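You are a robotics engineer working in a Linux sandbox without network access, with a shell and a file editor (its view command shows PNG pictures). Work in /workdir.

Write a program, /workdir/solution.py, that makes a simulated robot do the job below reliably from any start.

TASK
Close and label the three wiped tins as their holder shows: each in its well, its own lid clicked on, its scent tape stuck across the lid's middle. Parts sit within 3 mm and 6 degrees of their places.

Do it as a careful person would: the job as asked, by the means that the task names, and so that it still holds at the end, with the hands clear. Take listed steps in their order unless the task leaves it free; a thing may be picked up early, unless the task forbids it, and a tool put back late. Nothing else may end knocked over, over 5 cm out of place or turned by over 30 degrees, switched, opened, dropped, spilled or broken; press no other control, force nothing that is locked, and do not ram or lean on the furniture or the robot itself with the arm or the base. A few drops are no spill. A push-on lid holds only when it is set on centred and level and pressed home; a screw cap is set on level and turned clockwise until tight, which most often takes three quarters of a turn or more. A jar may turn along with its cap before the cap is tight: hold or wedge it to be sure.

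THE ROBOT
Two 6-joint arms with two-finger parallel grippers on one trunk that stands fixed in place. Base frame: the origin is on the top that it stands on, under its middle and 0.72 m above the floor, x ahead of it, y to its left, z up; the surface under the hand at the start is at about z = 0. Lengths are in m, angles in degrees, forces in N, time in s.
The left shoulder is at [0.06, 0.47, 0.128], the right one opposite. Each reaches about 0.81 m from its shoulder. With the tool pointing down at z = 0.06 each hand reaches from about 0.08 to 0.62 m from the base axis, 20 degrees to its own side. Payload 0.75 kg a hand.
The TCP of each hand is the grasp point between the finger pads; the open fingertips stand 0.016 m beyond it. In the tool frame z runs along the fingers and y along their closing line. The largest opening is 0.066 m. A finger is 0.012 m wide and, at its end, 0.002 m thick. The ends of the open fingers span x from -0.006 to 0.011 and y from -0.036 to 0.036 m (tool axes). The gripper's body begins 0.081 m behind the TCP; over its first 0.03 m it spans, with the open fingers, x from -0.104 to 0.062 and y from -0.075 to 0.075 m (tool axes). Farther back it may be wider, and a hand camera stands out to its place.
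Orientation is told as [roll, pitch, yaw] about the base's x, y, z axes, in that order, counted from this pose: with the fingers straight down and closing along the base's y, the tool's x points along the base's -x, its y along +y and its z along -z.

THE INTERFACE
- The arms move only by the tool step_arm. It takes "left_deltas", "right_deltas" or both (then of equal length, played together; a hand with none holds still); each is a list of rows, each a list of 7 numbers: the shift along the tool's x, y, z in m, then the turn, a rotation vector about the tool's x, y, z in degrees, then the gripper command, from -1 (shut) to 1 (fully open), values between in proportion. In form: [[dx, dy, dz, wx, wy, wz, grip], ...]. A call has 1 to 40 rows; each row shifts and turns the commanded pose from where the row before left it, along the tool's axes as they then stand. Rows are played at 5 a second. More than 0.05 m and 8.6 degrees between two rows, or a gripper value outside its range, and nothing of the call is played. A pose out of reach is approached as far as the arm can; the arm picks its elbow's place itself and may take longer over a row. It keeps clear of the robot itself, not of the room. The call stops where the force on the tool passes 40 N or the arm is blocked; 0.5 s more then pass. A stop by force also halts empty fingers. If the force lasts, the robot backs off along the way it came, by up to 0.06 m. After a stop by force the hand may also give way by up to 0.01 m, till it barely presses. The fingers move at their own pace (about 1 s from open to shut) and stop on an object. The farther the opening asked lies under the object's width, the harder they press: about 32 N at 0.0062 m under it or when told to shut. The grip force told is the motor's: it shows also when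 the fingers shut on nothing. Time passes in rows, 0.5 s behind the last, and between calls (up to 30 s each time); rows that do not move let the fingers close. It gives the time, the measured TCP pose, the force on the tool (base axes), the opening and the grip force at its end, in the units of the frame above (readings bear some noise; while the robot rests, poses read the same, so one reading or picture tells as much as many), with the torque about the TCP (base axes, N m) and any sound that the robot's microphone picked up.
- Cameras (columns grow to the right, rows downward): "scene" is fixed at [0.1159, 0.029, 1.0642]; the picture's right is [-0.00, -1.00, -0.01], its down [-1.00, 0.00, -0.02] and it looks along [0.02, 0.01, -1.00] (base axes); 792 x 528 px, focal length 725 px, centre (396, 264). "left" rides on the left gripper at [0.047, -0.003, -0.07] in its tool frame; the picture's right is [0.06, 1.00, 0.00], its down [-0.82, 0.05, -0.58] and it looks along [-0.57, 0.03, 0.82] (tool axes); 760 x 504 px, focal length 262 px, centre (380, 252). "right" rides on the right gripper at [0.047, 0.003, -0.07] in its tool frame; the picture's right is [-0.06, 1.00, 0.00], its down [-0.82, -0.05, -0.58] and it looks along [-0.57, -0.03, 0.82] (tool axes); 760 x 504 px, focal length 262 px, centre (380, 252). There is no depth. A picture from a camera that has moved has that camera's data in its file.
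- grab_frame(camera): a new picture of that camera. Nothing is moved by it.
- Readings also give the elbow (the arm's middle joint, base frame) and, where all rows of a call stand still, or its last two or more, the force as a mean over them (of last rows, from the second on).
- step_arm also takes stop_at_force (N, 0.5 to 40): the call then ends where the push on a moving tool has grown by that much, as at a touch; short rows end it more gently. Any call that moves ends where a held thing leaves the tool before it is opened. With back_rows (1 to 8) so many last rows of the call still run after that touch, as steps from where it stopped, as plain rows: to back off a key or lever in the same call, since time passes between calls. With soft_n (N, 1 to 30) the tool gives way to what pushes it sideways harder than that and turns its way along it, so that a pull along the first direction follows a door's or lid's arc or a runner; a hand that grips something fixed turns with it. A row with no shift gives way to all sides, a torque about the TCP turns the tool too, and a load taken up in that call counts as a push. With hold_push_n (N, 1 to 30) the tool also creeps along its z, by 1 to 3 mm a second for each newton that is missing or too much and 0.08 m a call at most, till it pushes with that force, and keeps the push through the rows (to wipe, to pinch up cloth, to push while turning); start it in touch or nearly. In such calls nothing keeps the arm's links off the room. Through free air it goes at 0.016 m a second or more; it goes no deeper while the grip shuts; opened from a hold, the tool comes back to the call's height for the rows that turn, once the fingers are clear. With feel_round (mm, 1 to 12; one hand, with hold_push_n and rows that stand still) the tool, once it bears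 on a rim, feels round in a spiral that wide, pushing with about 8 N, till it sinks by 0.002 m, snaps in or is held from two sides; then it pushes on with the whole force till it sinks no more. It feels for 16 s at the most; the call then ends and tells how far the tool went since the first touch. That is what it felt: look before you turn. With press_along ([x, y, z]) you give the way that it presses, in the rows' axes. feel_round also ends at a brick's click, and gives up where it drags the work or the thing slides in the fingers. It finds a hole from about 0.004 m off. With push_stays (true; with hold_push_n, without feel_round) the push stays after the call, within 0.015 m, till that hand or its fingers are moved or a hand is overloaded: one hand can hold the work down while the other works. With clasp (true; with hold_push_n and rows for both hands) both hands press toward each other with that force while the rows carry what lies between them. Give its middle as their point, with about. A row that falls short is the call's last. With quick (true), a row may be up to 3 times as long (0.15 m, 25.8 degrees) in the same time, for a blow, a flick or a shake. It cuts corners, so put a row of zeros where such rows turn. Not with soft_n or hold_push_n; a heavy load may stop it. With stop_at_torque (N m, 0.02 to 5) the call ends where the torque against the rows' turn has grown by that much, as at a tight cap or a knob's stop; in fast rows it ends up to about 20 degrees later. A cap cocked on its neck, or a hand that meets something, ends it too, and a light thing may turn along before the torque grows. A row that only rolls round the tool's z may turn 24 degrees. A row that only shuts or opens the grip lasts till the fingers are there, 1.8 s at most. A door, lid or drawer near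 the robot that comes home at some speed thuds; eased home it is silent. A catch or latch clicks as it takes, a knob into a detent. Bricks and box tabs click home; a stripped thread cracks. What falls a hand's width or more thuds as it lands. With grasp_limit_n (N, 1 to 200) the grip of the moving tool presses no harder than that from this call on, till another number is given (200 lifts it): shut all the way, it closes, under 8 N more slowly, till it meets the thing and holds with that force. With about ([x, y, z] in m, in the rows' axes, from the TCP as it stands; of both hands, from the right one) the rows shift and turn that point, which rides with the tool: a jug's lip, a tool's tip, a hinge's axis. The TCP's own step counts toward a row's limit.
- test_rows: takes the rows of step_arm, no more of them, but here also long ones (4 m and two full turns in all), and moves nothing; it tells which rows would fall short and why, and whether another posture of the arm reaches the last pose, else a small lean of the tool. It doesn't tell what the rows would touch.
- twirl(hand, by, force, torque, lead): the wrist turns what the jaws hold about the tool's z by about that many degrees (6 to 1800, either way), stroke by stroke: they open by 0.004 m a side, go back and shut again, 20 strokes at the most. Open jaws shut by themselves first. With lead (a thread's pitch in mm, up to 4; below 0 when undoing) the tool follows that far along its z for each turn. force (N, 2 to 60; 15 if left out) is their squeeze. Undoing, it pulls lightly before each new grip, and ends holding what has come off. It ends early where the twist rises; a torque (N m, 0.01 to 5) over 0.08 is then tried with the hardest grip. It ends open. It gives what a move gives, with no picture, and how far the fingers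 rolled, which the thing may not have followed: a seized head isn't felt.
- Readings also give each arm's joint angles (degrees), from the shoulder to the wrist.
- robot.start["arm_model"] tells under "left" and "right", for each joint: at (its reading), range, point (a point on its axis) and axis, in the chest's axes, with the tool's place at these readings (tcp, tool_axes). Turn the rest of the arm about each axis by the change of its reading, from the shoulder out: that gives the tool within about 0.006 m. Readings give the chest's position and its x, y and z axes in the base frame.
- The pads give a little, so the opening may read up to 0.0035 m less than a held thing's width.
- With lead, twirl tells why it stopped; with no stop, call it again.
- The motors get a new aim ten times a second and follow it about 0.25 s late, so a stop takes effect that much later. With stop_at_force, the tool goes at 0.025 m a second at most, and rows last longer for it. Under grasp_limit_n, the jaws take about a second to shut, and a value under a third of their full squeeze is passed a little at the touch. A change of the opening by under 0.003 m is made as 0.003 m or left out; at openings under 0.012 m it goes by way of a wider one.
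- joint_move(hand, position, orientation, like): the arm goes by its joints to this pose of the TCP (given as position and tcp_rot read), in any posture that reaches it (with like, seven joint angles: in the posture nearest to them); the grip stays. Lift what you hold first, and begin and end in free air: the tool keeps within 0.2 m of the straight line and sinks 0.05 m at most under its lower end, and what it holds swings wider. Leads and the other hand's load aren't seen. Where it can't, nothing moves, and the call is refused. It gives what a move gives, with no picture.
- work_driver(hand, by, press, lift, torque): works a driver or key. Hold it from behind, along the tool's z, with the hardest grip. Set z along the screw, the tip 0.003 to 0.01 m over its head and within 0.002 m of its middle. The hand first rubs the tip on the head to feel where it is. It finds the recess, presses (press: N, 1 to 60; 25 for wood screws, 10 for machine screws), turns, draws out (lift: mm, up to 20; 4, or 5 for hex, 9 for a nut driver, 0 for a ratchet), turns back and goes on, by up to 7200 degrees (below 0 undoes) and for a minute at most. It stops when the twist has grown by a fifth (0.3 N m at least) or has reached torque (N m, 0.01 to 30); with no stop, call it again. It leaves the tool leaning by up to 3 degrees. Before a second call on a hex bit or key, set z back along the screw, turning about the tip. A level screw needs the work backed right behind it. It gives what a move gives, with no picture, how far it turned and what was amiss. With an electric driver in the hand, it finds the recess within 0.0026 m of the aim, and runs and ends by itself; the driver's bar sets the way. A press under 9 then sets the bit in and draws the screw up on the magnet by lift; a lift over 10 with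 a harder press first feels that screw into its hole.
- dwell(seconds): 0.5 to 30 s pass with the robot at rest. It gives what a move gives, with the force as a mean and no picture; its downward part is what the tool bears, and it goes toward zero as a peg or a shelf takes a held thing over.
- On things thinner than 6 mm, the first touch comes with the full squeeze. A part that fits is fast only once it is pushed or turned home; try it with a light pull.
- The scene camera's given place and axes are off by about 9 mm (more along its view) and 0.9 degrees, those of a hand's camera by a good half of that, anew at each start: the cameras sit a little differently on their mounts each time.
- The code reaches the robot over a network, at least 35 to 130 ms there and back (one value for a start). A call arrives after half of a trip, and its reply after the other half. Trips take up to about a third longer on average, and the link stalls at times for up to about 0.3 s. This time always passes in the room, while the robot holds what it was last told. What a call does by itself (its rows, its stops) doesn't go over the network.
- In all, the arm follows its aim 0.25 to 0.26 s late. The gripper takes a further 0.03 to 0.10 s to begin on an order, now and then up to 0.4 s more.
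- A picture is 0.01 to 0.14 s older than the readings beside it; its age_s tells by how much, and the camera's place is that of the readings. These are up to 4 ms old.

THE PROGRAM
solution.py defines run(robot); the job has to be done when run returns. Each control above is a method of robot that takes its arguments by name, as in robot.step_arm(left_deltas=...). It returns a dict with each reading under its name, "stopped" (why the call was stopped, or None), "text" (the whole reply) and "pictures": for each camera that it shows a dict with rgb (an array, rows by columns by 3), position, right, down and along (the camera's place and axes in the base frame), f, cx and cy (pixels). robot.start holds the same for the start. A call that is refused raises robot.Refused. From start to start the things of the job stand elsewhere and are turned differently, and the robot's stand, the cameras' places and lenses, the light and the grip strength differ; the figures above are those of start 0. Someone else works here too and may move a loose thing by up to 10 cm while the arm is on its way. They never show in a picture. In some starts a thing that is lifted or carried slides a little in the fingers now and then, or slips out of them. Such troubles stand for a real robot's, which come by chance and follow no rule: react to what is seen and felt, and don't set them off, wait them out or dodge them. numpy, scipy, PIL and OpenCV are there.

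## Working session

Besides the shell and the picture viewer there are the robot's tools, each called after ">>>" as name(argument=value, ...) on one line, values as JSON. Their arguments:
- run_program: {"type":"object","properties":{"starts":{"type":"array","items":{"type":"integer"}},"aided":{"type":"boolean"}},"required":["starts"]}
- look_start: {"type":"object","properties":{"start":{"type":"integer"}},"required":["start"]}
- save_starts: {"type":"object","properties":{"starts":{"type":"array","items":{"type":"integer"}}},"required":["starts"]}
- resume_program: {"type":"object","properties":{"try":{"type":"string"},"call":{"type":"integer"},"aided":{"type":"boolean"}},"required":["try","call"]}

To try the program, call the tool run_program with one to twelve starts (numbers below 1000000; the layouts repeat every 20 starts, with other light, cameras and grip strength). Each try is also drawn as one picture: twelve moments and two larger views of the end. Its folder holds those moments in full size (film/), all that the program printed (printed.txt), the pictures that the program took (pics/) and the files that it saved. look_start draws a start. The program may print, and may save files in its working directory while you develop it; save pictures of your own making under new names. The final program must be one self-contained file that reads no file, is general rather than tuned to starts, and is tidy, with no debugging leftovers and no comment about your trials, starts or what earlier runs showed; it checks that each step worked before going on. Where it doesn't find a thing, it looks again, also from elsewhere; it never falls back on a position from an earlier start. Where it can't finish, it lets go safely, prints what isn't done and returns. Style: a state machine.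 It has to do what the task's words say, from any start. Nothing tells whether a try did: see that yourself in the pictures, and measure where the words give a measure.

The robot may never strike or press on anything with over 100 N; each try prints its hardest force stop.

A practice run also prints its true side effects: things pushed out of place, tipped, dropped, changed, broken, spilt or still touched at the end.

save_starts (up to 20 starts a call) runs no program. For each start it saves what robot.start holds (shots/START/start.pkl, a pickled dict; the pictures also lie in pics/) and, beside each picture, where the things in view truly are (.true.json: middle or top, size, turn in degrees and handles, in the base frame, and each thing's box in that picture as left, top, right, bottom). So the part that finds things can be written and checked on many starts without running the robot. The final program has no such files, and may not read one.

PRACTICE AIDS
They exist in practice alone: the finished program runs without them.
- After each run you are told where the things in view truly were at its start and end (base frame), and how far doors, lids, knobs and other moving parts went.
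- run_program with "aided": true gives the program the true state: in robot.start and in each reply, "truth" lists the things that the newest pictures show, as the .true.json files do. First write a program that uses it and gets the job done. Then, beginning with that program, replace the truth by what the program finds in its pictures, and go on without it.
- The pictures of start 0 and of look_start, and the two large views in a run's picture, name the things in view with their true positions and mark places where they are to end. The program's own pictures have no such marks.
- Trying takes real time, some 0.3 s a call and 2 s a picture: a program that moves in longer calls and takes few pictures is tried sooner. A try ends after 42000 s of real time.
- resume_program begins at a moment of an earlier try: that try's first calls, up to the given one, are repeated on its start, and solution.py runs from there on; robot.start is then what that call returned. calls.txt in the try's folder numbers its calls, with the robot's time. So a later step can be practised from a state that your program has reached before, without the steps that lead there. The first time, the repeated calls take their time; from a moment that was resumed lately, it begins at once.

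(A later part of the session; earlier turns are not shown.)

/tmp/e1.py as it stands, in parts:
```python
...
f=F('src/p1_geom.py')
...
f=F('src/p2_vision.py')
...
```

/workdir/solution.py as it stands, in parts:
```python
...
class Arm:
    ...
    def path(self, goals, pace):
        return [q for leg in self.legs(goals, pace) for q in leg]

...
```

View /workdir/tmp/three.png

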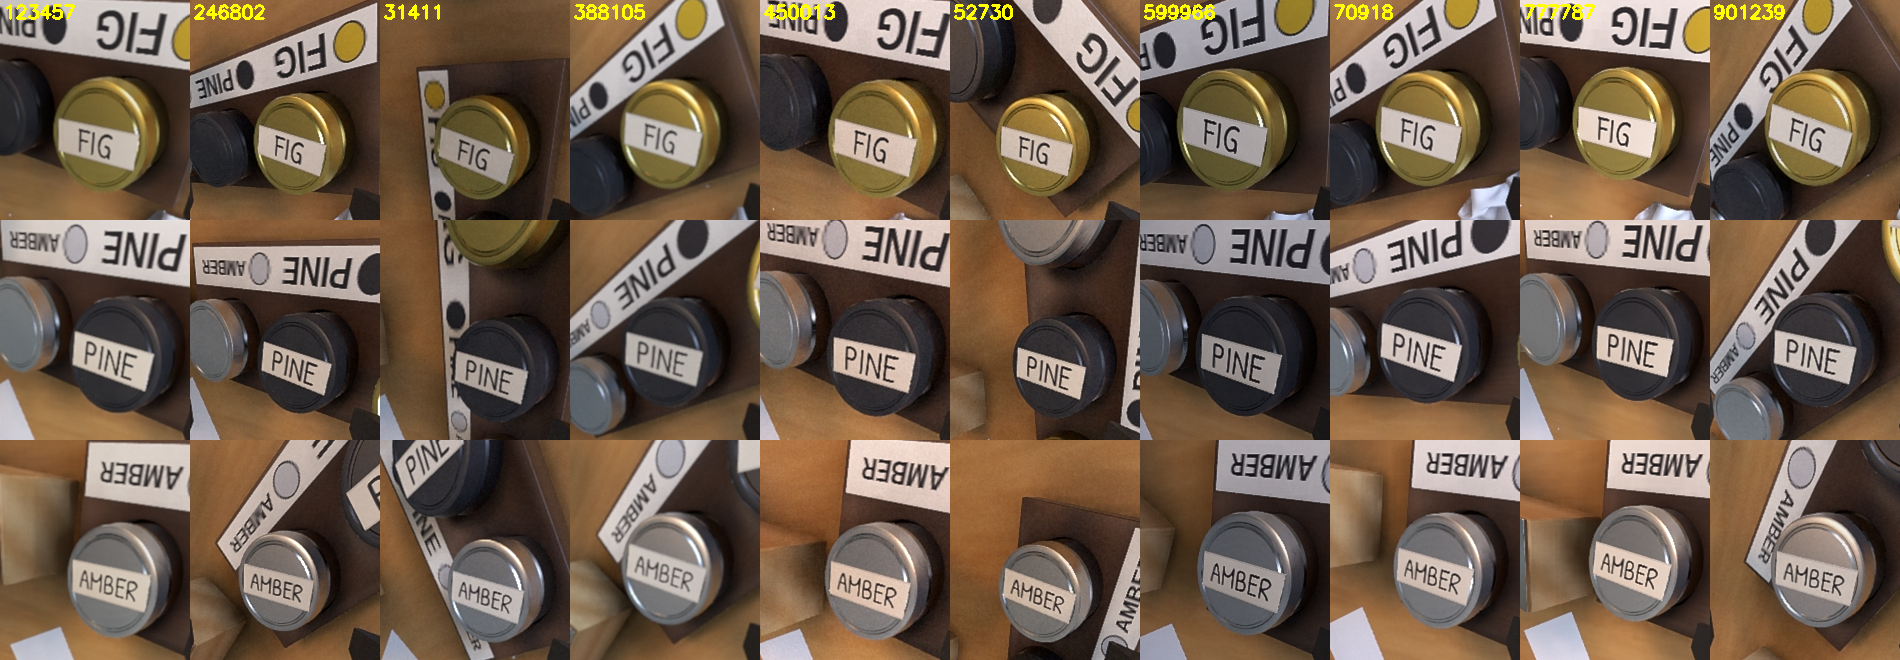

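View /workdir/tmp/seq.png

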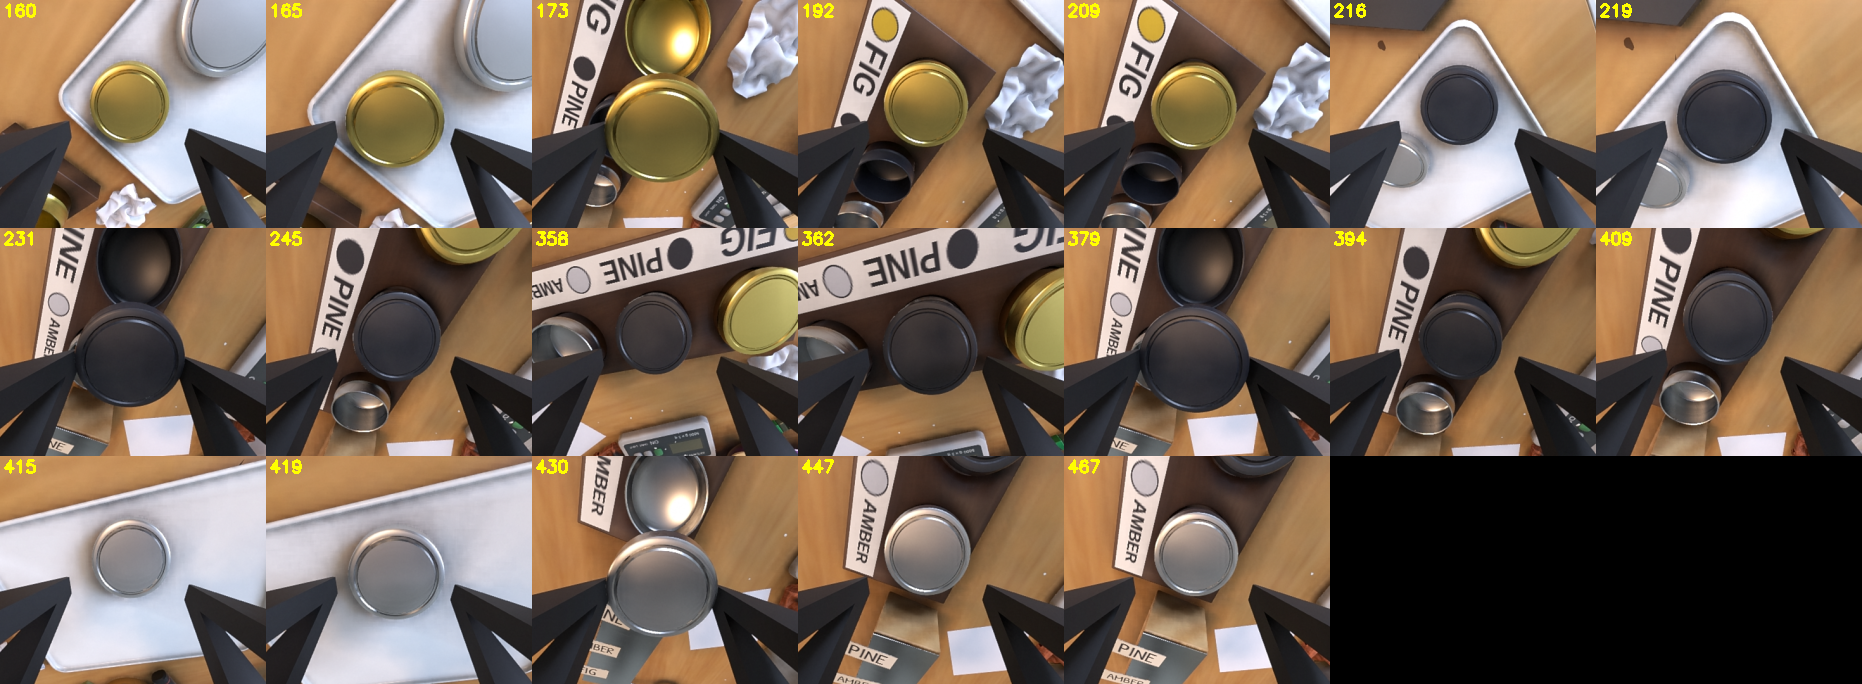

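```bash
cd /workdir && python3 - <<'E'
import glob,cv2,numpy as np,itertools,os
rows=[]
for s in ('450013','70918'):
    fs=sorted(glob.glob(f'runs/046_start{s}/pics/*.png'))
    g=[list(g) for k,g in itertools.groupby(fs,lambda f:f.endswith('left.png')) if k][1]
    n=[int(os.path.basename(f)[:3]) for f in g]
    i=next(i for i in range(19,len(n)-8) if n[i+8]-n[i]<22)
    ims=[]
    for j in (10,13,i-1,i+1,i+4,i+9):
        im=cv2.resize(cv2.imread(g[j]),(310,206),interpolation=cv2.INTER_AREA); cv2.putText(im,f'{s} {n[j]}',(3,200),0,0.55,(0,255,255),2); ims.append(im)
    rows.append(np.hstack(ims))
cv2.imwrite('tmp/seq.png',np.vstack(rows))
E
grep -n -i "start [0-9]\|trial\|debug\|truth\|open(" solution.py; grep -c "print(" solution.py
```

```text
2
```

View /workdir/tmp/seq.png

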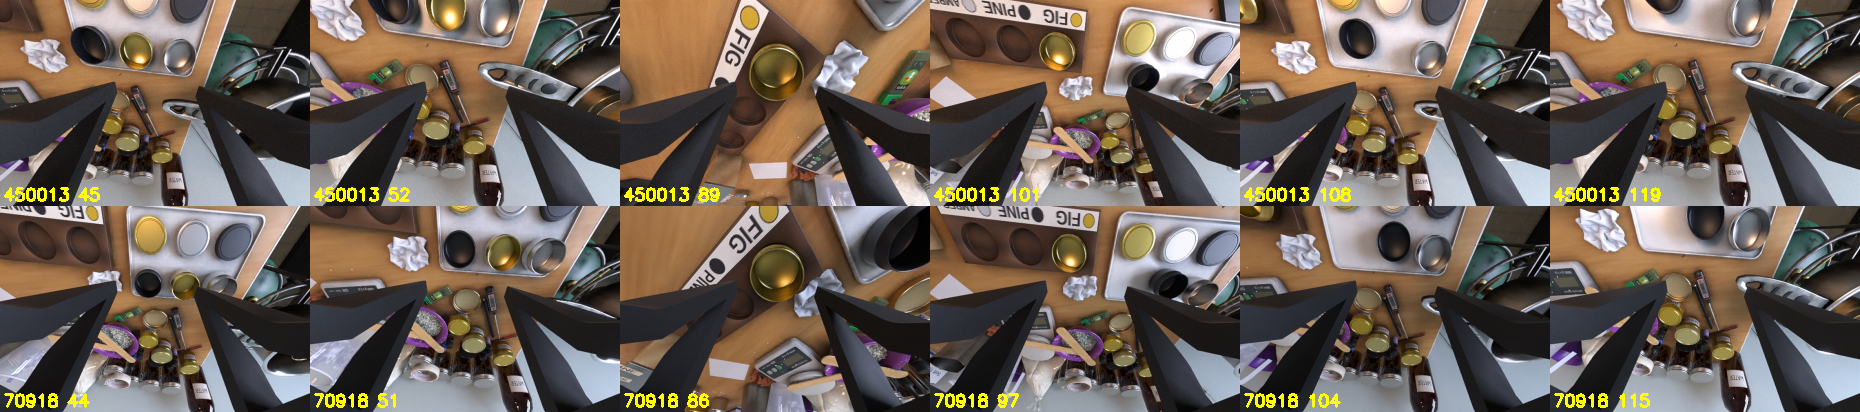

